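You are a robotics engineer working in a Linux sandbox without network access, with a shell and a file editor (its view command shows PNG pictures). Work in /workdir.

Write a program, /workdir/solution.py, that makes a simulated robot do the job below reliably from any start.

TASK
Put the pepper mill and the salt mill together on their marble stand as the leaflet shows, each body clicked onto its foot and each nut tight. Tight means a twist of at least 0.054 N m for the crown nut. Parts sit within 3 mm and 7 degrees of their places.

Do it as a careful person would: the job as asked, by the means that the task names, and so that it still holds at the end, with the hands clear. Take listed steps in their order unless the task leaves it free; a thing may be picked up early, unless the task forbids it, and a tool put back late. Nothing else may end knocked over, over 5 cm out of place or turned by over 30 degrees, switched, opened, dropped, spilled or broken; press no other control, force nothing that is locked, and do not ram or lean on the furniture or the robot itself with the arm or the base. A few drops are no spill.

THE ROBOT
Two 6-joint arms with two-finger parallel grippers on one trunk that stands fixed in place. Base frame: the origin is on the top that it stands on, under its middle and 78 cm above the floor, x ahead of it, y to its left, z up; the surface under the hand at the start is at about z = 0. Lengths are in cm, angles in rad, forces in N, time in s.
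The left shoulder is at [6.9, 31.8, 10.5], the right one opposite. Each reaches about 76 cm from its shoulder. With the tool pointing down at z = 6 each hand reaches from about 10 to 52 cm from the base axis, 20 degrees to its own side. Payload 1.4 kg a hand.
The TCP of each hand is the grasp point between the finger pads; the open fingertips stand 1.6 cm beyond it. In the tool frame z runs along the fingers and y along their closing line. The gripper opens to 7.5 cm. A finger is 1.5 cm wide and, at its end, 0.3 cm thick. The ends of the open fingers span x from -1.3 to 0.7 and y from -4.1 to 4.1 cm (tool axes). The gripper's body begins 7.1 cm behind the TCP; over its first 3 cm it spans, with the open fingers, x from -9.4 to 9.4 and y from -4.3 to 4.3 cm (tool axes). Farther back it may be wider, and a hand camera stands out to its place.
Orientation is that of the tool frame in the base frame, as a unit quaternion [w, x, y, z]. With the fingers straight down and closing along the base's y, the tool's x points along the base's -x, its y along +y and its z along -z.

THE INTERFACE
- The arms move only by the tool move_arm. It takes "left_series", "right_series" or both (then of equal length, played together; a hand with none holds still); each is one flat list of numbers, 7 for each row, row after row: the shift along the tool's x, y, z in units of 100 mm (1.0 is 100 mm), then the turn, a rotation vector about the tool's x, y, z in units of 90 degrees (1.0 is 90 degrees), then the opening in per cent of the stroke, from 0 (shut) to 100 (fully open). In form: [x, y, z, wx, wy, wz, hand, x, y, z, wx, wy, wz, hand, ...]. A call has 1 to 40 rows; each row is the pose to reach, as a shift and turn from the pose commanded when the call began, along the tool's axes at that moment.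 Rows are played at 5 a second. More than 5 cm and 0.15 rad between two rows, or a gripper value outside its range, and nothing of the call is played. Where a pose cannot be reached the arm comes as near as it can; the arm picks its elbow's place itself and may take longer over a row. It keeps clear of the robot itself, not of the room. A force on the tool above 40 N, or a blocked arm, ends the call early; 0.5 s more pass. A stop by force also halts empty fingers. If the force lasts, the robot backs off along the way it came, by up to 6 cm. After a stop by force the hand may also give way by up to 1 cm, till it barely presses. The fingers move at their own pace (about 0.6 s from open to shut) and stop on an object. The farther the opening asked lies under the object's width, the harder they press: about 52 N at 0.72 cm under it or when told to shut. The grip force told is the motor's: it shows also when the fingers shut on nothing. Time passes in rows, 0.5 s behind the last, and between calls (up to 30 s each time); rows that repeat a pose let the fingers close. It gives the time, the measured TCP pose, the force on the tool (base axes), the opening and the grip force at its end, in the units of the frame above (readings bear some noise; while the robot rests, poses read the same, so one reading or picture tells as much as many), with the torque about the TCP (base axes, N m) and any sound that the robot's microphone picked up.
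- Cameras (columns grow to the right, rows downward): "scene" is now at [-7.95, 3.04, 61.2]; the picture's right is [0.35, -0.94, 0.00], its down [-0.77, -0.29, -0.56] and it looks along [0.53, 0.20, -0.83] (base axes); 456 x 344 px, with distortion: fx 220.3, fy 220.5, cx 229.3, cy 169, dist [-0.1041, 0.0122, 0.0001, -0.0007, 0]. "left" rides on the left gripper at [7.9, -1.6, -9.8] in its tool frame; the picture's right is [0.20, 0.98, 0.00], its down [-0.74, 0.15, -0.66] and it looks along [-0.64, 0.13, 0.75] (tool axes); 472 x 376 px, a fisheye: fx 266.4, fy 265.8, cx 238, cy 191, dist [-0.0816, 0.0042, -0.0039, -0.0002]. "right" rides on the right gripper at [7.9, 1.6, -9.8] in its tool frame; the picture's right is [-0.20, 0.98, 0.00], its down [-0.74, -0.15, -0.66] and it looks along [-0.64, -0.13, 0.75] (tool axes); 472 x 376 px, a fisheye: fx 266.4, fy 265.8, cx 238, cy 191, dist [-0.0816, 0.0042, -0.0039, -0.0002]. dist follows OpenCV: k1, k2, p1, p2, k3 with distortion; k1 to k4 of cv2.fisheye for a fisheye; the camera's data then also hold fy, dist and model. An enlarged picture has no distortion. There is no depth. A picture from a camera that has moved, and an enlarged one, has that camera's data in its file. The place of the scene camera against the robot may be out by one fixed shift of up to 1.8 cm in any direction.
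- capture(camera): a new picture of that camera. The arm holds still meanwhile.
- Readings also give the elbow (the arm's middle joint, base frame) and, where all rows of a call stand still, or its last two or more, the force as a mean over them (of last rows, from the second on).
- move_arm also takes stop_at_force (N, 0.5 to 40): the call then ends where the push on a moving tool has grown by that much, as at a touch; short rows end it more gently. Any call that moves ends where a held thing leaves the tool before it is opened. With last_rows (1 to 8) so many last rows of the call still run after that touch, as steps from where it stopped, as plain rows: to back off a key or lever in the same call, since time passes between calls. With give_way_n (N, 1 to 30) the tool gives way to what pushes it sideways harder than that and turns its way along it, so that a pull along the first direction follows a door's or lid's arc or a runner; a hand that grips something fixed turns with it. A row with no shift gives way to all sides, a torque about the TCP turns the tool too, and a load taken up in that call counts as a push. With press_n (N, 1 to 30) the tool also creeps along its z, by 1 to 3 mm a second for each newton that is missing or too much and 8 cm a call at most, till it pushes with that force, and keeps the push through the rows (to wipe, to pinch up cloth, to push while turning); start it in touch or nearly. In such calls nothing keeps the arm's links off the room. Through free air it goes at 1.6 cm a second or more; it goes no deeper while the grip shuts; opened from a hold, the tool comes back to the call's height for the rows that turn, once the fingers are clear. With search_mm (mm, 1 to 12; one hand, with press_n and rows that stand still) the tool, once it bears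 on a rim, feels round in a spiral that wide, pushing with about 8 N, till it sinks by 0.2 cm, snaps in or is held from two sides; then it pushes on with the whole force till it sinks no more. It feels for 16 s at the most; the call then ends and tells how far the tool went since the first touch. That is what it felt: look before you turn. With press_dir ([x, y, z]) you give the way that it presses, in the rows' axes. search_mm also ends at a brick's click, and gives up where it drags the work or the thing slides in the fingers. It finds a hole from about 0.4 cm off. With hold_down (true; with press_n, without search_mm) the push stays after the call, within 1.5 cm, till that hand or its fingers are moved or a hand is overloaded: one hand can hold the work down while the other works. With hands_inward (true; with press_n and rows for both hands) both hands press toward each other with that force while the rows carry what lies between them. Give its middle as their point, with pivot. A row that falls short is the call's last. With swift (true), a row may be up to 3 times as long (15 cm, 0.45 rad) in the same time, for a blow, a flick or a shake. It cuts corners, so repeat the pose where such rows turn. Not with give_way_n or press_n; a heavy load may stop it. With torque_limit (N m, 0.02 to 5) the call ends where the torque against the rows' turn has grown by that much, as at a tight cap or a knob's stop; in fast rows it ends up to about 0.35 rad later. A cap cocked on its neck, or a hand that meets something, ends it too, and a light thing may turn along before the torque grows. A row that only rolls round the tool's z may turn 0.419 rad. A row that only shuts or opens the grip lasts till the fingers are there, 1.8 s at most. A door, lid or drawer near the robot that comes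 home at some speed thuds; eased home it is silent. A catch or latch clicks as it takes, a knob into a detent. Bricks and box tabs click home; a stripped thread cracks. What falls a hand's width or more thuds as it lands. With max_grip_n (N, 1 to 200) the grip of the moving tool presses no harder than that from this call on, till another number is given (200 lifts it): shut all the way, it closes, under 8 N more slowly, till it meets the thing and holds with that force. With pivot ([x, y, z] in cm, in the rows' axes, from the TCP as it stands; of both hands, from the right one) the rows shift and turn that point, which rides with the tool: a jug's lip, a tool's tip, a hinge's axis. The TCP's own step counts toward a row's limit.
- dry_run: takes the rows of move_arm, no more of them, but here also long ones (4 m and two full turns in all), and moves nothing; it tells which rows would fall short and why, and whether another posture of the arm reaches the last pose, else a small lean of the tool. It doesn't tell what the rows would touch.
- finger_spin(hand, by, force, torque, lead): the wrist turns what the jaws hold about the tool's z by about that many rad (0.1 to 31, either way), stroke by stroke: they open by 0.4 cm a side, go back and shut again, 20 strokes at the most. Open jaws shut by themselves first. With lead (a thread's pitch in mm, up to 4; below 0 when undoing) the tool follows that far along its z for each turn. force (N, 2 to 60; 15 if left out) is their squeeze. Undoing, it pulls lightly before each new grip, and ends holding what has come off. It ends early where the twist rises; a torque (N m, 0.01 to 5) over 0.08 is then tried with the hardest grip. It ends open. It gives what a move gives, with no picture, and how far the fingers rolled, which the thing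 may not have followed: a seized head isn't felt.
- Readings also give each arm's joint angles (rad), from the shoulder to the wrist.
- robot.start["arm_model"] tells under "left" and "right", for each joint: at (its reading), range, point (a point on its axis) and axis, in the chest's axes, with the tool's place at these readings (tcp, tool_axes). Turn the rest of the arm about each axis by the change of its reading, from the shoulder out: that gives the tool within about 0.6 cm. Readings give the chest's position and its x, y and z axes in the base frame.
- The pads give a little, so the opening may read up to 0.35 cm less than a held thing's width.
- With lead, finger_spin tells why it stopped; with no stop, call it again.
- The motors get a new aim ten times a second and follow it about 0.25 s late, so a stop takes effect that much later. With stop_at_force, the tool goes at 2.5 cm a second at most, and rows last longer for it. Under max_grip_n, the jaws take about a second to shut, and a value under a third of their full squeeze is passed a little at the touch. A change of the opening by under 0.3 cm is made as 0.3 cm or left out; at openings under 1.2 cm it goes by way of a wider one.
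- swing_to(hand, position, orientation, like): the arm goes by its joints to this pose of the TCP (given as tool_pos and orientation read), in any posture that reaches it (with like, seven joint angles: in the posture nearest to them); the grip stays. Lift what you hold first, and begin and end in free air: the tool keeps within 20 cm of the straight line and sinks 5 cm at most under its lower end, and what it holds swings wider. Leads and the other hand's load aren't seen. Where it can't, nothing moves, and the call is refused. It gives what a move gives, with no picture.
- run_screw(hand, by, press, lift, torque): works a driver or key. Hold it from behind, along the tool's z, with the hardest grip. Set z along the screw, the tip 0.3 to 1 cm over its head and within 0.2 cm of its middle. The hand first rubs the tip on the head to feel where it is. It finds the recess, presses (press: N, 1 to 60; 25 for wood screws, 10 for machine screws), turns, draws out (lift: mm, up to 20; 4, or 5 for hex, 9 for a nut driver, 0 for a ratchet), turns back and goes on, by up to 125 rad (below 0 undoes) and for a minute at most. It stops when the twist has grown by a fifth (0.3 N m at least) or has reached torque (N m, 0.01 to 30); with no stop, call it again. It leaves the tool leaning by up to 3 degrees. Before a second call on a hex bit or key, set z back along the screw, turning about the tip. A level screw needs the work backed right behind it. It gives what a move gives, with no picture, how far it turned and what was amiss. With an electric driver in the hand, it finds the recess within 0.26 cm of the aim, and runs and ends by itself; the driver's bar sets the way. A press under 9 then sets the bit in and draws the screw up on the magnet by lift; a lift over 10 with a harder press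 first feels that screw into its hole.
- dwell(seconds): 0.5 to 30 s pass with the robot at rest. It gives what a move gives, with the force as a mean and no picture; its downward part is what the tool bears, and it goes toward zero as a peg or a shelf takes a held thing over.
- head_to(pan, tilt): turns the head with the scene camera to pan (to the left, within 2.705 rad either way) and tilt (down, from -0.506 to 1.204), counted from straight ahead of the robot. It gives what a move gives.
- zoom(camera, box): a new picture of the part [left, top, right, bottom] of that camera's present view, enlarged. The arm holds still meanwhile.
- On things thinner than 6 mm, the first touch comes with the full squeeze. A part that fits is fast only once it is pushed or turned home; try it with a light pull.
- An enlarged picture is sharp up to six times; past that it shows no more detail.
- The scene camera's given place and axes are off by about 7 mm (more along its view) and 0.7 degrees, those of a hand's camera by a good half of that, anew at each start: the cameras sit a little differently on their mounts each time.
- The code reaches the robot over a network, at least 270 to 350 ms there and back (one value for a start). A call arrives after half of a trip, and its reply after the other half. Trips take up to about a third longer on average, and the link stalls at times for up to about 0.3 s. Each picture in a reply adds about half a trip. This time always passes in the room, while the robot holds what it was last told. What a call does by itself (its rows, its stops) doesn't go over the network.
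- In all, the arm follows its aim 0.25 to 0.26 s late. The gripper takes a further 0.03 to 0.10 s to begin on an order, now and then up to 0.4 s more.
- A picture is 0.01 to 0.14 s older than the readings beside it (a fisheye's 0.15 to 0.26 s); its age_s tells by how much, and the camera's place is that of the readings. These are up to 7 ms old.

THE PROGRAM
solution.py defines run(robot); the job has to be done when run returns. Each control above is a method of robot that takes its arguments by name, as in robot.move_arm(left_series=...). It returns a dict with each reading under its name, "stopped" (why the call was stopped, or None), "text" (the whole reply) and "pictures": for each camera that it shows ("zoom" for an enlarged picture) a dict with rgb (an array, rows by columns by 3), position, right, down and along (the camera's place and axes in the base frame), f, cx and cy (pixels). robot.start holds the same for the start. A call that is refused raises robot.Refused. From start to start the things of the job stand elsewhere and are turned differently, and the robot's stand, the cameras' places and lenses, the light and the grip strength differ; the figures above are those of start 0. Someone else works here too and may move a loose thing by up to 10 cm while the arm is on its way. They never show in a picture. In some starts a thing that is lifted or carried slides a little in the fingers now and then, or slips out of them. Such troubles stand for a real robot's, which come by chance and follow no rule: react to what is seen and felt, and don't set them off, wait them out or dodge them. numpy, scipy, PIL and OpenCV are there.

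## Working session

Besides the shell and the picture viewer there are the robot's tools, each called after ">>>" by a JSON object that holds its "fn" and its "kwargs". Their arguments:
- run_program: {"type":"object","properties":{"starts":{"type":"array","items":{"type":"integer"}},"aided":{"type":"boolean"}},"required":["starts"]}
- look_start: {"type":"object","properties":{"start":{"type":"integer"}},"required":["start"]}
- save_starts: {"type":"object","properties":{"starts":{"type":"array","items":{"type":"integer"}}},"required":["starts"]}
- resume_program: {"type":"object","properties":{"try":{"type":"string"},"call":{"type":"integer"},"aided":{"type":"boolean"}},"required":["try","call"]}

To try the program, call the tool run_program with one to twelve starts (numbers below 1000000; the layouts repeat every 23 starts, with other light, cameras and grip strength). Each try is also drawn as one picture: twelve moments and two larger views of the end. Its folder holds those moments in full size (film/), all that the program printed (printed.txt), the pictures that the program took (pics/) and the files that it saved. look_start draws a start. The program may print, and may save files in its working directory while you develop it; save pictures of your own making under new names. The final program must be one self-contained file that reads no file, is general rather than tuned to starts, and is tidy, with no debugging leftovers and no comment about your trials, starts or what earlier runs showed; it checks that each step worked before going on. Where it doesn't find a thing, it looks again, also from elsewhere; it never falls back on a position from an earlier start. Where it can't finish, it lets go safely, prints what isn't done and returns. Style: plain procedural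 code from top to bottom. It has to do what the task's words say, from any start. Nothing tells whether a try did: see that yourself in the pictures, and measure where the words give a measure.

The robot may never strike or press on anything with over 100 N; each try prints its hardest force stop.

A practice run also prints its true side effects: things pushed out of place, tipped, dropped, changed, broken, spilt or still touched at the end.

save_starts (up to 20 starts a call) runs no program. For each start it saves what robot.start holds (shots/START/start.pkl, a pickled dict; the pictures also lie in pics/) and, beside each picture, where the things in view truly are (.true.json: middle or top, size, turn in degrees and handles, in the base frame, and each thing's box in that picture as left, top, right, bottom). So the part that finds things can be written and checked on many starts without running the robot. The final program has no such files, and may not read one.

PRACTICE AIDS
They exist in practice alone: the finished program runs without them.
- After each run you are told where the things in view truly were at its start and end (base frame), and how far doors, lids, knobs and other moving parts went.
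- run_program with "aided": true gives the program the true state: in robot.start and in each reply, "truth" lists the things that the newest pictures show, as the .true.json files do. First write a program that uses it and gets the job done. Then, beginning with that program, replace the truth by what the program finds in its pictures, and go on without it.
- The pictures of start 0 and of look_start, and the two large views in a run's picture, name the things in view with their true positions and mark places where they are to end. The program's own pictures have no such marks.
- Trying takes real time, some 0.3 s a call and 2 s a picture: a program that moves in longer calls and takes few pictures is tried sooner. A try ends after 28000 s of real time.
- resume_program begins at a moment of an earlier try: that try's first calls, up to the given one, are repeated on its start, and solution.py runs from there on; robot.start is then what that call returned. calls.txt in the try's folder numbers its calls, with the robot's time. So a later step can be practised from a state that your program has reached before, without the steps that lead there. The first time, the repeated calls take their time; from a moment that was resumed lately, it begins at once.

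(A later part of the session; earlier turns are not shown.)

```bash
cd /workdir; wc -l src/*.py; cat src/1_base.py src/2_arm.py src/3_sight.py
```

```text
  159 src/1_base.py
  203 src/2_arm.py
  342 src/3_sight.py
  175 src/4_survey.py
  190 src/5_parts.py
  112 src/6_moves.py
  135 src/7_pick.py
  416 src/8_fit.py
 1732 total
"""Assemble the pepper mill and the salt mill on their marble stand with the left arm.

The arm is calibrated against the stand, every part is found by matching its outline in
the hand camera's pictures, and each one is steered onto its mill by sight.
Lengths are in cm, angles in rad.
"""
from types import SimpleNamespace

import cv2
import numpy as np
from scipy.spatial import ConvexHull
from scipy.spatial.transform import Rotation

UP = np.array([0.0, 0.0, 1.0])
DEG = np.pi / 180

# Sections of the turned parts as (radius, height), anticlockwise.
PROFILE = {
    'foot': [(.65, 0), (2.49, 0), (2.49, 1.3), (1.99, 1.3), (1.99, 1.77), (1.88, 1.9), (1.75, 1.9),
             (1.68, 1.8), (1.68, .4), (.65, .4)],
    'shaft': [(0, 1.2), (1.11, 1.2), (1.13, 1.48), (.7, 2.71), (.3, 2.71), (.3, 12.72),
              (.28, 12.72), (.28, 13.89), (.18, 14), (0, 14)],
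    'ring': [(1.2, 0), (1.5, 0), (1.6, .09), (1.6, 2.51), (1.5, 2.6), (1.3, 2.6), (1.2, 2.49)],
    'spring': [(.49, 0), (.56, 0), (.59, .07), (.59, 2.73), (.56, 2.8), (.49, 2.8), (.46, 2.73), (.46, .07)],
    'body': [(2.05, 0), (2.51, 0), (2.51, 1), (2.47, 1.14), (2.5, 1.6), (2.46, 2.52), (2.19, 4), (2.08, 5.22),
             (2.22, 6.28), (2.43, 7.43), (2.38, 7.9), (2.29, 8.2), (1.79, 8.2), (1.65, 1)],
    'head': [(.35, 0), (1.5, 0), (1.57, .48), (2.06, .59), (2.44, 1.08), (2.54, 1.67), (2.42, 2.27),
             (2.05, 2.83), (1.31, 3.22), (.35, 3.3)],
    'nut': [(0, 0), (.83, 0), (.83, 1.02), (.74, 1.33), (.39, 1.53), (0, 1.6)],
    'cone': [(0, 1.2), (1.11, 1.2), (1.13, 1.48), (.7, 2.71), (0, 2.71)],
    'holder': [(.6, 0), (1.5, 0), (1.5, 1.15), (1.42, 1.25), (.6, 1.25)],
    'rim': [(2.66, 0), (2.88, 0), (2.88, .4), (2.66, .4)],
}
PROFILE = {kind: np.array(points, float) for kind, points in PROFILE.items()}

# The stand's frame lies in the middle of its top, with the labels at -x and pepper at +y.
STAND_HALF = (4.59, 9.0)
STAND_THICK = 2.0
SEAT_Y = {'pepper': 4.8, 'salt': -4.8}
LABEL_X, LABEL_HALF = -3.77, (0.64, 2.66)
BLOCK_THICK = 3.6

# Sections of a finger in the tool frame: z, x from, x to, inner face, outer face.
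FINGER = np.array([(1.6, .68, -.03, 0, .3), (.6, .78, -.81, -.05, .39), (-.6, .81, -1.84, -.02, .57),
                   (-2, .9, -3.14, .07, .92), (-4, 1.05, -4.9, .18, 1.64), (-6, 1.11, -7.65, .2, 2.45)])
FULL_OPENING = 7.5
TIP = np.array([0.33, 0, 1.6])

MILLS = ('pepper', 'salt')
WOODEN = ('body', 'foot', 'head')

S = SimpleNamespace()


class Trouble(Exception):
    """A step could not be done."""


# ---------------------------------------------------------------- geometry

def unit(v):
    return v / (np.linalg.norm(v, axis=-1, keepdims=True) + 1e-12)


def rot(vector):
    return cv2.Rodrigues(np.asarray(vector, float))[0]


def rotvec(R):
    return Rotation.from_matrix(R).as_rotvec()


def squared_up(R):
    U, _, V = np.linalg.svd(R)
    return U @ V


def swing(a, b):
    """The smallest rotation that takes direction a to direction b."""
    axis = np.cross(a, b)
    return rot(unit(axis) * np.arctan2(np.linalg.norm(axis), a @ b))


def tool_axes(heading, tilt):
    """Fingers down, their tips leaning by tilt toward heading; the camera is behind them."""
    return rot(UP * heading) @ rot([0, -tilt, 0]) @ np.diag([-1.0, 1.0, -1.0])


def thing(kind, pos, R=None, **more):
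    return SimpleNamespace(kind=kind, pos=np.array(pos, float), R=np.eye(3) if R is None else R, **more)


def copy(item, **changes):
    return SimpleNamespace(**{**vars(item), **changes})


def name(part):
    return f'the {part.mill} {part.kind}'


def height(kind):
    return PROFILE[kind][:, 1].max()


def radius(kind):
    return PROFILE[kind][:, 0].max()


def on_axis(part, h):
    return part.pos + h * part.R[:, 2]


def lean(part):
    return np.arccos(np.clip(part.R[2, 2], -1, 1))


def yaw_of(item):
    return np.arctan2(item.R[1, 0], item.R[0, 0])


def flat_distance(a, b):
    return np.linalg.norm((np.asarray(a) - b)[..., :2], axis=-1)


def seat(mill):
    return S.stand.pos + SEAT_Y[mill] * S.stand.R[:, 1]


def board_z():
    return S.stand.pos[2] - STAND_THICK


def finger_corners(width, side, grown=0.0):
    """Corners of one finger's sections in the tool frame."""
    return np.array([[(x, side * (width / 2 + y), z + grown)
                      for x, y in ((x0 + grown, y0 - grown), (x0 + grown, y1 + grown),
                                   (x1 - grown, y1 + grown), (x1 - grown, y0 - grown))]
                     for z, x0, x1, y0, y1 in FINGER])


def box(xs, ys, zs):
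    return np.array([(x, y, z) for x in xs for y in ys for z in zs], float)


def hand_pieces(width):
    """Corners of the hand's convex pieces in the tool frame: fingers, palm, wrist, camera stalk, camera."""
    pieces = []
    for side in (1, -1):
        corners = finger_corners(width, side, 0.04)
        pieces += [corners[:3].reshape(-1, 3), corners[2:].reshape(-1, 3)]
    stalk = np.vstack([box([-1.5], (-1.9, -.6), (-13, -14.2)), box([8], (-2.1, -.9), (-10.3, -11.5))])
    return pieces + [box((-9.5, 1.1), (-4.6, 4.6), (-6.3, -10.5)), box((-7.5, -1.3), (-3.1, 3.1), (-10.5, -19)),
                     stalk, box((7.2, 10.2), (-3, 0), (-8.6, -12.2))]


def half_spaces(corners):
    return np.unique(ConvexHull(corners).equations.round(4), axis=0)


# ---------------------------------------------------------------- the arm

JOINTS = [0, 1, 3, 4, 5, 6]
# A joint stays put until its aim is this far away; the elbow also droops a little.
FRICTION = np.array([.0075, .015, .0195, .017, .014, .017])
DROOP = np.array([0, 0, .003, 0, 0, 0])
STIFFNESS = np.array([80, 80, 80, 10, 10, 10])
# Spread of the arm's unknown errors: joint zeros, sag per N m, tool shift and turn, base tilt.
ERROR_SPREAD = np.array([.008, .007, .009, .035, .035, .05, .0008, .0012, .0012, .004,
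                         .05, .05, .05, .008, .008, .008, .002, .004])
LINK_WEIGHT = np.array([14.4, 9.6, 4.6, 3.9, 6.9])


def learn_arm(start):
    model = start['arm_model']['left']
    chest_axes = np.array(start['chest axes'], float).T
    chest = np.array(start['chest position'], float)
    S.arm = SimpleNamespace(
        points=np.array(model['point'])[JOINTS] @ chest_axes.T + chest,
        axes=unit(np.array(model['axis'])[JOINTS] @ chest_axes.T),
        at=np.array(model['at'])[JOINTS], limits=np.array(model['range'])[JOINTS],
        tcp=chest_axes @ model['tcp'] + chest, R=squared_up(chest_axes @ np.array(model['tool_axes']).T))
    S.errors = np.zeros(len(ERROR_SPREAD))
    S.drift = np.zeros(3)
    S.opening = FULL_OPENING
    take_reading(start)
    S.aim = S.q.copy()


def chain(q):
    """Tool place, tool axes, joint points and joint axes of an arm without errors."""
    R, shift, points, axes = np.eye(3), np.zeros(3), [], []
    for point, axis, turn in zip(S.arm.points, S.arm.axes, q - S.arm.at):
        points.append(R @ point + shift)
        axes.append(R @ axis)
        R = R @ rot(axis * turn)
        shift = points[-1] - R @ point
    return R @ S.arm.tcp + shift, R @ S.arm.R, np.array(points), np.array(axes)


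def jacobian(q, point=None):
    P, _, points, axes = chain(q)
    return np.vstack([np.cross(axes, (P if point is None else point) - points).T, axes.T])


def tool_pose(q=None, errors=None):
    """Where the tool truly is at these joint readings. The drift is the error last seen near by."""
    q = S.q if q is None else q
    errors = S.errors if errors is None else errors
    _, R, points, axes = chain(q)
    middles = np.vstack([(points[1:4] + points[2:5]) / 2, points[5], points[5] + 4 * R[:, 2]])
    bent = q + errors[:6]
    for j in range(1, 5):
        arm = LINK_WEIGHT[j - 1:] @ (middles[j - 1:] - points[j]) / 100
        bent[j] += errors[5 + j] * (axes[j, 1] * arm[0] - axes[j, 0] * arm[1])
    P, R = chain(bent)[:2]
    level, base = rot([errors[16], errors[17], 0]), S.arm.points[0]
    return level @ (P + R @ errors[10:13] - base) + base + S.drift, level @ R @ rot(errors[13:16])


def joints_for(P, R, near, pose_of=tool_pose):
    """Joint readings that put the tool at this pose, or None if there are none near by."""
    q = near.copy()
    for _ in range(25):
        p, r = pose_of(q)[:2]
        miss = np.r_[P - p, rotvec(R @ r.T)]
        if np.abs(miss * [1, 1, 1, 10, 10, 10]).max() < 0.003:
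            return q
        step = np.linalg.lstsq(jacobian(q), miss, rcond=1e-5)[0]
        q = q + step * min(1, 0.5 / np.abs(step).max())
    return None


def joint_room(q):
    """How far a posture is from the joints' limits and from bringing the hand camera against the upper arm."""
    if q is None:
        return -1.0
    P, R, points, _ = chain(q)
    camera, upper = P + R @ [8.7, -1.5, -10.4] - points[1], points[2] - points[1]
    gap = np.linalg.norm(camera - np.clip(camera @ upper / (upper @ upper), 0, 1) * upper)
    return min((q - S.arm.limits[:, 0]).min(), (S.arm.limits[:, 1] - q).min(), (gap - 6.6) / 25)


def posture_for(P, R):
    """Joint readings for a pose, from the ordinary elbow-up posture."""
    out = P - 15 * R[:, 2] - S.arm.points[0]
    return joints_for(P, R, np.array([np.arctan2(out[1], out[0]) * S.arm.axes[0, 2], -0.1, 1.8, 1.0, 1.57, 0]))


def take_reading(reply):
    """Keep a reply; the finer position reading sharpens the rounded joint angles."""
    q = np.array(reply['left_joint angles'])[JOINTS]
    J = jacobian(q)[:3]
    miss = np.array(reply['left_tool_pos']) - chain(q)[0]
    S.q = q + J.T @ np.linalg.solve(J @ J.T + 100 * np.eye(3), miss)
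    S.width, S.squeeze = reply['left_gripper_width'], reply['left_grip_force']
    S.force, S.torque = reply['left_wrist_force'], reply['left_wrist_torque']
    if S.held and ('snap' in reply['text'] or 'click' in reply['text']):
        S.held.clicked = True


def reset_aim():
    """Tell the arm to stay where it is, so that its aim is known again."""
    P, R = chain(S.q)[:2]
    x, y, z, w = Rotation.from_matrix(R).as_quat()
    S.aim = S.q.copy()
    take_reading(S.robot.swing_to(hand='left', position=P.tolist(), orientation=[w, x, y, z]))


def play(aims, openings=None, **options):
    """Send joint aims as rows. Returns what the robot told meanwhile."""
    steps, rows, (P0, R0) = [], [], chain(S.aim)[:2]
    for last, aim, opening in zip([S.aim] + aims, aims, openings or [S.opening] * len(aims)):
        motion = jacobian(aim) @ (aim - last)
        count = int(max(np.linalg.norm(motion[:3]) / 4.7, np.linalg.norm(motion[3:]) / 0.142)) + 1
        steps += [(between, opening) for between in np.linspace(last, aim, count + 1)[1:]]
    for aim, opening in steps[:40]:
        P, R = chain(aim)[:2]
        rows += [*(R0.T @ (P - P0) / 10), *(rotvec(R0.T @ R) / (90 * DEG)), 100 * opening / FULL_OPENING]
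    reply = S.robot.move_arm(left_series=[float(v) for v in rows], **options)
    S.aim, S.opening, told = aim.copy(), opening, reply['text']
    take_reading(reply)
    fell_short = 'out of reach' in told
    if reply['stopped'] or fell_short:
        reset_aim()
    if S.held and not gripped(S.held):
        lost, S.held = S.held, None
        carried(lost)
        raise Trouble(f'{name(lost)} has slipped out of the fingers')
    if reply['stopped'] and (S.held or 'left the tool' not in told):
        raise Trouble(f"the arm was stopped: {reply['stopped']}")
    if fell_short and np.linalg.norm(chain(S.q)[0] - P) > 2:
        raise Trouble('a pose is out of reach')
    if steps[40:] and not reply['stopped']:
        told += play(*map(list, zip(*steps[40:])), **options)
    return told


def aims_along(postures):
    """Aims that lead each joint by its friction, so that it follows these postures."""
    lead = np.clip((S.aim - S.q + DROOP) / FRICTION, -1, 1)
    aims, last = [], S.q
    for q in postures:
        lead = np.clip(lead + (q - last) / 0.001, -1, 1)
        aims.append(np.clip(q + lead * FRICTION - DROOP, S.arm.limits[:, 0] + 1e-3, S.arm.limits[:, 1] - 1e-3))
        last = q
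    return aims


def eased(shift, turn, step, turn_step=0.115):
    """Shares of a way, one for each row, that start and end gently."""
    count = int(np.ceil(1.5 * max(np.linalg.norm(shift) / step, np.linalg.norm(turn) / turn_step))) + 1
    u = np.arange(1, count + 1) / count
    return u * u * (3 - 2 * u)


def postures_along(q, poses, step, about=np.zeros(3), turn_step=0.115):
    """Postures from q through the poses, such that the point `about` (tool frame) moves in straight lines."""
    (P0, R0), postures = tool_pose(q), []
    for P1, R1 in poses:
        a, b, turn = P0 + R0 @ about, P1 + R1 @ about, rotvec(R1 @ R0.T)
        for u in eased(P1 - P0, turn, step, turn_step):
            R = rot(turn * u) @ R0
            q = joints_for(a + u * (b - a) - R @ about, R, q)
            if joint_room(q) < -0.03:
                raise Trouble('a pose is out of reach')
            postures.append(q)
        P0, R0 = P1, R1
    return postures


def postures_between(a, b):
    """Postures on the way that the joints take most simply, which curves round the arm's base."""
    motion = jacobian((a + b) / 2) @ (b - a)
    return [a + u * (b - a) for u in eased(motion[:3], motion[3:], 3.5, 0.14)]


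def reachable_posture(P, R):
    q = posture_for(P, R)
    if joint_room(q) < -0.03:
        raise Trouble('a pose is out of reach')
    return q


def move(*poses, step=3.0):
    play(aims_along(postures_along(S.q, poses, step)))


def glide(P, R):
    """Go from one pose high over the table to another."""
    play(aims_along(postures_between(S.q, reachable_posture(P, R))))


def set_jaws(opening, **options):
    """Open or shut the jaws with the joints resting in the middle of their friction."""
    rest = S.q - DROOP
    play([rest] * 3, [S.opening, opening, opening], **options)
    for _ in range(3):
        if abs(S.width - opening) < 0.3 or (S.width > opening and S.squeeze > 2):
            break
        play([rest] * 2)


# ---------------------------------------------------------------- pictures

def camera_of(picture):
    image = np.sqrt(picture['rgb'].astype(np.float32) / 255 + 0.02)
    return SimpleNamespace(
        pos=np.array(picture['position'], float),
        R=squared_up(np.c_[picture['right'], picture['down'], picture['along']]),
        focal=np.array([picture['f'], picture.get('fy', picture['f'])]),
        centre=np.array([picture['cx'], picture['cy']]), size=np.array(image.shape[1::-1]),
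        model=picture.get('model'), dist=picture.get('dist'),
        rgb=picture['rgb'], image=cv2.GaussianBlur(image, (0, 0), 0.7), fields={}, blinds=[])


def project(cam, X):
    v = (X - cam.pos) @ cam.R
    xy = v[..., :2] / np.maximum(v[..., 2:], 1e-3)
    if cam.model:
        r = np.linalg.norm(xy, axis=-1, keepdims=True) + 1e-9
        bent = np.arctan(r) if cam.model == 'fisheye' else r
        xy = xy * bent / r * (1 + cam.dist[0] * bent ** 2 + cam.dist[1] * bent ** 4)
< truncated lines 393-423 >
...n enlarged picture that shows these points with a margin (cm) round them."""
    lens = S.lens[camera]
    if camera == 'left':
        lens.pos, lens.R = hand_camera_pose()
    points = np.atleast_2d(points)
    pixels = project(lens, points)
    border = margin * lens.focal[0] / np.linalg.norm(points - lens.pos, axis=1)[:, None]
    low, high = (pixels - border).min(0), (pixels + border).max(0)
    shape = lens.size if camera == 'scene' else np.full(2, lens.size[1])
    half = shape / 2 * np.clip(((high - low) / shape).max(), 1 / 6.5, 0.99)
    middle = np.clip((low + high) / 2, half, lens.size - half)
    reply = S.robot.zoom(camera=camera, box=[int(v) for v in np.r_[middle - half, middle + half]])
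    cam = camera_of(reply['pictures']['zoom'])
    cam.pos, cam.R, cam.blinds = lens.pos.copy(), lens.R.copy(), blinds_for(camera)
    return cam


def hues(cam):
    """The picture without its brightness, which takes out shadows and the marble's veins."""
    logs = np.log(cam.image)
    return copy(cam, image=0.8 * (logs - logs.mean(2, keepdims=True)), fields={})


def sample(image, pixels):
    pixels = pixels.astype(np.float32)
    return cv2.remap(image, pixels[..., 0], pixels[..., 1], cv2.INTER_LINEAR, borderMode=cv2.BORDER_REPLICATE)


# ---------------------------------------------------------------- outlines

def line(a, b, step):
    """Points along a straight edge, each with its direction and how far it may be smoothed."""
    a, b = np.array(a, float), np.array(b, float)
    count = int(np.ceil(np.linalg.norm(b - a) / step))
    u = (np.arange(count)[:, None] + 0.5) / count
    return np.c_[a + u * (b - a), np.tile(unit(b - a), (count, 1)), np.full(count, 0.26)]


def arc(r, z, angle):
    """Edge points on a level circle round the axis."""
    c, s = np.cos(angle), np.sin(angle)
    return np.c_[r * c, r * s, z + 0 * c, -s, c, 0 * c, 0 * c]


def turned_outline(profile, eye, step):
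    """Silhouette and sharp rims of a turned part, in its own frame."""
    far, bearing = np.hypot(eye[0], eye[1]), np.arctan2(eye[1], eye[0])
    sides = np.roll(profile, -1, 0) - profile
    normals = unit(np.c_[sides[:, 1], -sides[:, 0]])
    edges = []
    for i, (r, z) in enumerate(profile):
        count = int(2 * np.pi * r / step)
        angle = (np.arange(count) + 0.5) * 2 * np.pi / max(count, 1)
        before, after = (n[0] * (far * np.cos(angle) - r) + n[1] * (eye[2] - z) > 0 for n in normals[[i - 1, i]])
        sharp = normals[i - 1] @ normals[i] < 0.6
        edges.append(arc(r, z, angle[(before ^ after) | (before & after & sharp)] + bearing))
        if normals[i, 0] > 0.01:
            grazing = (r - normals[i, 1] * (eye[2] - z) / normals[i, 0]) / far
            if abs(grazing) < 1:
                r1, z1 = profile[i] + sides[i]
                for a in bearing + np.arccos(grazing) * np.array([1, -1]):
                    c, s = np.cos(a), np.sin(a)
                    edges.append(line((r * c, r * s, z), (r1 * c, r1 * s, z1), step))
    return np.vstack(edges)


def spring_outline(eye, step, coils, held):
    """A spring's edges. With coils, also their run over its near side and, marked -1, their absence below it.

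    The upper end of a held spring is left out, for it is easily mistaken for a coil.
    """
    edges = turned_outline(PROFILE['spring'], eye, 0.08 if coils else step)
    if not coils:
        return edges[edges[:, 2] < (2.5 if held else 3)]
    angle = np.arctan2(eye[1], eye[0]) + np.linspace(-1.15, 1.15, 7)
    runs = [arc(radius('spring'), z, angle) for z in np.linspace(0.05, height('spring') - 0.05, 24)]
    gaps = [arc(radius('spring'), z, angle) - np.eye(7)[6] for z in np.linspace(-0.1, -0.3, 6)]
    return np.vstack([edges] + runs + gaps)


def stand_outline(eye, step):
    (hx, hy), (lx, ly), edges = STAND_HALF, LABEL_HALF, []
    for side, y in zip((1, -1), SEAT_Y.values()):
        z = -STAND_THICK * (side * eye[0] > hx)
        edges.append(line((side * hx, -hy, z), (side * hx, hy, z), step))
        z = -STAND_THICK * (side * eye[1] > hy)
        edges.append(line((-hx, side * hy, z), (hx, side * hy, z), step))
        for k in (1, -1):
            edges.append(line((LABEL_X + k * lx, y - ly + .5, 0), (LABEL_X + k * lx, y + ly - .5, 0), step))
            edges.append(line((LABEL_X - .2, y + k * ly, 0), (LABEL_X + .2, y + k * ly, 0), step))
        angle = np.arange(0, 2 * np.pi, step / radius('rim'))
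        near = np.cos(angle) * eye[0] + np.sin(angle) * (eye[1] - y) > 0
        for r, raised in ((PROFILE['rim'][0, 0], near), (radius('rim'), ~near)):
            edges.append(arc(r, height('rim') * raised, angle) + y * np.eye(7)[1])
    return np.vstack(edges)


def fingers_outline(width, eye, step):
    edges = []
    for side in (1, -1):
        corners = finger_corners(width, side)
        for level, (a, b) in enumerate(zip(corners[:-2], corners[1:-1])):
            normals = np.cross(np.roll(a, -1, 0) - a, b - a)
            normals *= np.sign(((a - a.mean(0)) * normals).sum(1))[:, None]
            facing = ((eye - a) * normals).sum(1) > 0
            edges += [line(a[k], b[k], step) for k in range(4) if facing[k] != facing[k - 1]]
            edges += [line(a[k], a[(k + 1) % 4], step / 2) for k in range(4) if facing[k] and level == 0]
    return np.vstack(edges)


def hidden_by_turned(part, X, eye):
    """Which points a turned part hides from the eye."""
    start, way = (X - part.pos) @ part.R, unit(eye - X) @ part.R
    a = PROFILE[part.kind] - [0.015, 0]
    side = np.roll(a, -1, 0) - a
    rise = np.where(np.abs(side[:, 1]) < 1e-3, 1e-3, side[:, 1])
    slope = side[:, 0] / rise
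    r0, dr = a[:, 0] + slope * (start[:, 2:] - a[:, 1]), slope * way[:, 2:]
    A = (way[:, :2] ** 2).sum(1, keepdims=True) - dr ** 2
    B = (way[:, :2] * start[:, :2]).sum(1, keepdims=True) - r0 * dr
    disc = B ** 2 - A * ((start[:, :2] ** 2).sum(1, keepdims=True) - r0 ** 2)
    hidden = np.zeros(len(X), bool)
    for sign in (1, -1):
        t = (-B + sign * np.sqrt(np.maximum(disc, 0))) / (A + 1e-12)
        u = (start[:, 2:] + t * way[:, 2:] - a[:, 1]) / rise
        hidden |= ((disc > 0) & (t > 0.08) & (u >= 0) & (u <= 1)).any(1)
    return hidden


def hidden_by_hand(cam, X):
    V, hidden = (X - cam.pos) @ cam.R, np.zeros(len(X), bool)
    for planes in cam.blinds:
        away = V @ planes[:, :3].T
        t = -planes[:, 3] / (away + 1e-12)
        hidden |= np.where(away < 0, t, 0).max(1).clip(0) < np.where(away >= 0, t, 1).min(1).clip(None, 1)
    return hidden


def outline(cam, item, others=(), spacing=4.0, clipped=True, coils=False):
    """Rows of (point, direction, smoothing length) for the edges of a thing that the camera sees."""
    eye = (cam.pos - item.pos) @ item.R
    step = spacing * np.linalg.norm(eye) / cam.focal[0]
    if item.kind == 'stand':
        edges = stand_outline(eye, step)
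    elif item.kind == 'fingers':
        edges = fingers_outline(item.width, eye, step)
    elif item.kind == 'spring':
        edges = spring_outline(eye, step, coils, getattr(item, 'held', False))
    else:
        edges = turned_outline(PROFILE[item.kind], eye, step)
    edges = np.c_[edges[:, :3] @ item.R.T + item.pos, edges[:, 3:6] @ item.R.T, edges[:, 6]]
    if clipped:
        edges = edges[in_frame(cam, project(cam, edges[:, :3]))]
        if item.kind != 'fingers':
            edges = edges[~hidden_by_hand(cam, edges[:, :3])]
    sight = unit(on_axis(item, 1) - cam.pos)
    for other in [item] + [o for o in others if o is not item]:
        if other.kind in PROFILE and (item.kind == 'stand' or np.linalg.norm(
                np.cross(on_axis(other, height(other.kind) / 2) - cam.pos, sight)) < 5 + height(other.kind) + (
                height(item.kind) if item.kind in PROFILE else 0)):
            edges = edges[~hidden_by_turned(other, edges[:, :3], cam.pos)]
    return edges


def in_picture(cam, edges):
    """Pixels of edge points and the unit normals of the edges there."""
    pixels = project(cam, edges[:, :3])
    along = unit(project(cam, edges[:, :3] + 0.01 * edges[:, 3:6]) - pixels)
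    return pixels, np.c_[-along[:, 1], along[:, 0]]


# ---------------------------------------------------------------- matching

def edge_field(cam, blur):
    """Direction of the edges at this scale as a doubled angle, fading out where they are faint."""
    blur = 1.4 ** np.round(np.log(max(blur, 1.0)) / np.log(1.4))
    if blur not in cam.fields:
        soft = cv2.GaussianBlur(cam.image, (0, 0), blur) * (blur * 2.5 / 8)
        gx, gy = cv2.Sobel(soft, -1, 1, 0), cv2.Sobel(soft, -1, 0, 1)
        xx, xy, yy = (gx * gx).sum(2), (gx * gy).sum(2), (gy * gy).sum(2)
        cam.fields[blur] = (np.dstack([xx - yy, 2 * xy]) / (xx + yy + 0.05 ** 2)[..., None]).astype(np.float32)
    return cam.fields[blur]


def match(cam, edges, shifts, grain):
    """How well the edges agree with the picture for each shift; grain is the shifts' spacing."""
    if len(edges) < 8:
        return np.zeros(len(shifts))
    edges = edges[np.linspace(0, len(edges) - 1, min(len(edges), 160)).astype(int)]
    nx, ny = in_picture(cam, edges)[1].T
    field = edge_field(cam, 0.4 * grain * cam.focal[0] / np.linalg.norm(edges[:, :3].mean(0) - cam.pos))
    pixels = project(cam, edges[None, :, :3] + shifts[:, None])
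    found = sample(field, pixels)
    agree = np.maximum(found[..., 0] * (nx * nx - ny * ny) + found[..., 1] * 2 * nx * ny, 0) ** 2
    return (agree * in_frame(cam, pixels) * np.where(edges[:, 6] < 0, -1, 1)).mean(1)


def grid(reach, grain, depth=0.0, layer=1.0):
    """Points of a level grid, or of several such layers."""
    u, w = (np.arange(-round(span / step), round(span / step) + 1) * step
            for span, step in ((reach, grain), (depth, layer)))
    return np.stack(np.meshgrid(u, u, w), -1).reshape(-1, 3)


def best_shift(cams, items, others, reach, axes, depth=0.0):
    """The shift at which the items' outlines match best, and how well they do.

    It is sought within `reach` along the first two axes and within `depth` along the third.
    """
    others = items + [o for o in others if not any(o is item for item in items)]
    outlines = [np.vstack([outline(cam, item, others, 2.5, coils=True) for item in items]) for cam in cams]
    weights = np.array([min(len(edges), 60) for edges in outlines]) + 1e-6
    shift, grain, layer = np.zeros(3), max(reach / 12, 0.05), max(depth / 6, 0.1)
    for steps in (grid(reach, grain, depth, layer), grid(1.4 * grain, grain / 3, min(depth, 2 * layer), layer / 3)):
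        shifts = shift + steps
        scores = weights @ [match(cam, edges, shifts @ axes.T, grain) for cam, edges in zip(cams, outlines)]
        scores *= 1 - 0.1 * ((shifts / [reach, reach, depth + 1e-6]) ** 2).sum(1)
        shift, grain = shifts[scores.argmax()], grain / 3
    return axes @ shift, scores.max() / weights.sum()


def snap(cams, item, others, reach, axes=np.eye(3), depth=0.0):
    shift, score = best_shift(cams, [item], others, reach, axes, depth)
    item.pos = item.pos + shift
    return score


def nearest_edges(cam, edges, width):
    """For each edge point: the offset along its normal to a strong edge near by, and its strength."""
    pixels, normals = in_picture(cam, edges)
    span = np.maximum(3, edges[:, 6] * cam.focal[0] / np.linalg.norm(edges[:, :3] - cam.pos, axis=1))
    along = normals[:, ::-1] * [1, -1] * span[:, None]
    steps = np.arange(-width - 1, width + 1.01, 0.5)
    across = pixels[:, None] + steps[:, None] * normals[:, None]
    strip = sum(sample(cam.image, across + k * along[:, None]) for k in np.arange(-3, 4) / 7) / 7
    slope = np.linalg.norm(strip[:, 2:] - strip[:, :-2], axis=2)
    left, middle, right = slope[:, :-2], slope[:, 1:-1], slope[:, 2:]
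    merit = ((middle > left) & (middle >= right)) * np.minimum(middle, 0.1) * np.exp(-1.4 * (steps[2:-2] / width) ** 2)
    best = np.arange(len(edges)), merit.argmax(1)
    curve = np.minimum(left[best] - 2 * middle[best] + right[best], -1e-6)
    offset = steps[2:-2][best[1]] + np.clip(0.25 * (left[best] - right[best]) / curve, -0.5, 0.5)
    return normals, offset, np.clip(middle[best] / 0.03, 0, 1) * (merit[best] > 0)


def slack(movers, about, shift=0.0, turn=0.0, axes=np.eye(3)):
    """How far things or cameras may be, together, from their supposed pose: along and about the axes."""
    basis = np.zeros((6, 6))
    basis[:3, :3], basis[3:, 3:] = axes * shift, axes * turn
    return movers, np.array(about), basis


def refine(cams, items, slacks, others=(), widths=(0.25, 0.15, 0.1, 0.05, 0.03)):
    """Move what has slack until the outlines of the items lie on picture edges, sought within the widths.

    Each item gets `support`, the share of its outline that is confirmed. Returns the first slack's covariance.
    """
    others = list(items) + [o for o in others if not any(o is item for item in items)]
    spent = np.zeros(6 * len(slacks))
    for reach in widths:
        found = [np.zeros((0, len(spent) + 4))]
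        for cam in cams:
            width = np.clip(reach * cam.focal[0] / np.linalg.norm(items[0].pos - cam.pos), 2.5, 14)
            for number, item in enumerate(items):
                edges = outline(cam, item, others, 4.0 if cam is cams[0] else 2.0)
                if not len(edges):
                    continue
                normals, offset, strength = nearest_edges(cam, edges, width)
                X = edges[:, :3]
                pull = np.stack([((project(cam, X + 1e-3 * e) - project(cam, X)) * normals).sum(1) / 1e-3
                                 for e in np.eye(3)], 1)
                found.append(np.column_stack(
                    [sum((mover is item) - (mover is cam) for mover in movers)
                     * np.c_[pull, np.cross(X - about, pull)] @ basis for movers, about, basis in slacks]
                    + [offset, strength, np.tile([max(0.8, 0.35 * width), number], (len(X), 1))]))
        found, change = np.vstack(found), np.zeros(len(spent))
        J, (offset, strength, scale, owner) = found[:, :-4], found[:, -4:].T
        for _ in range(8):
            weight = strength / (1 + ((offset - J @ change) / scale) ** 2) ** 2 / (3 * scale) ** 2
            information = J.T @ (J * weight[:, None]) + np.eye(len(spent))
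            change = np.linalg.solve(information, J.T @ (weight * offset) - spent)
        spent += change
        for (movers, about, basis), amounts in zip(slacks, change.reshape(-1, 6)):
            shift, turn = (basis @ amounts)[:3], rot((basis @ amounts)[3:])
            for mover in movers:
                mover.pos, mover.R = about + turn @ (mover.pos - about) + shift, turn @ mover.R
    confirmed = strength * (np.abs(offset - J @ change) < 1.8 * scale)
    for number, item in enumerate(items):
        item.support = confirmed[owner == number].sum() / max((owner == number).sum(), 20)
    basis = slacks[0][2]
    return basis @ np.linalg.inv(information)[:6, :6] @ basis.T
```

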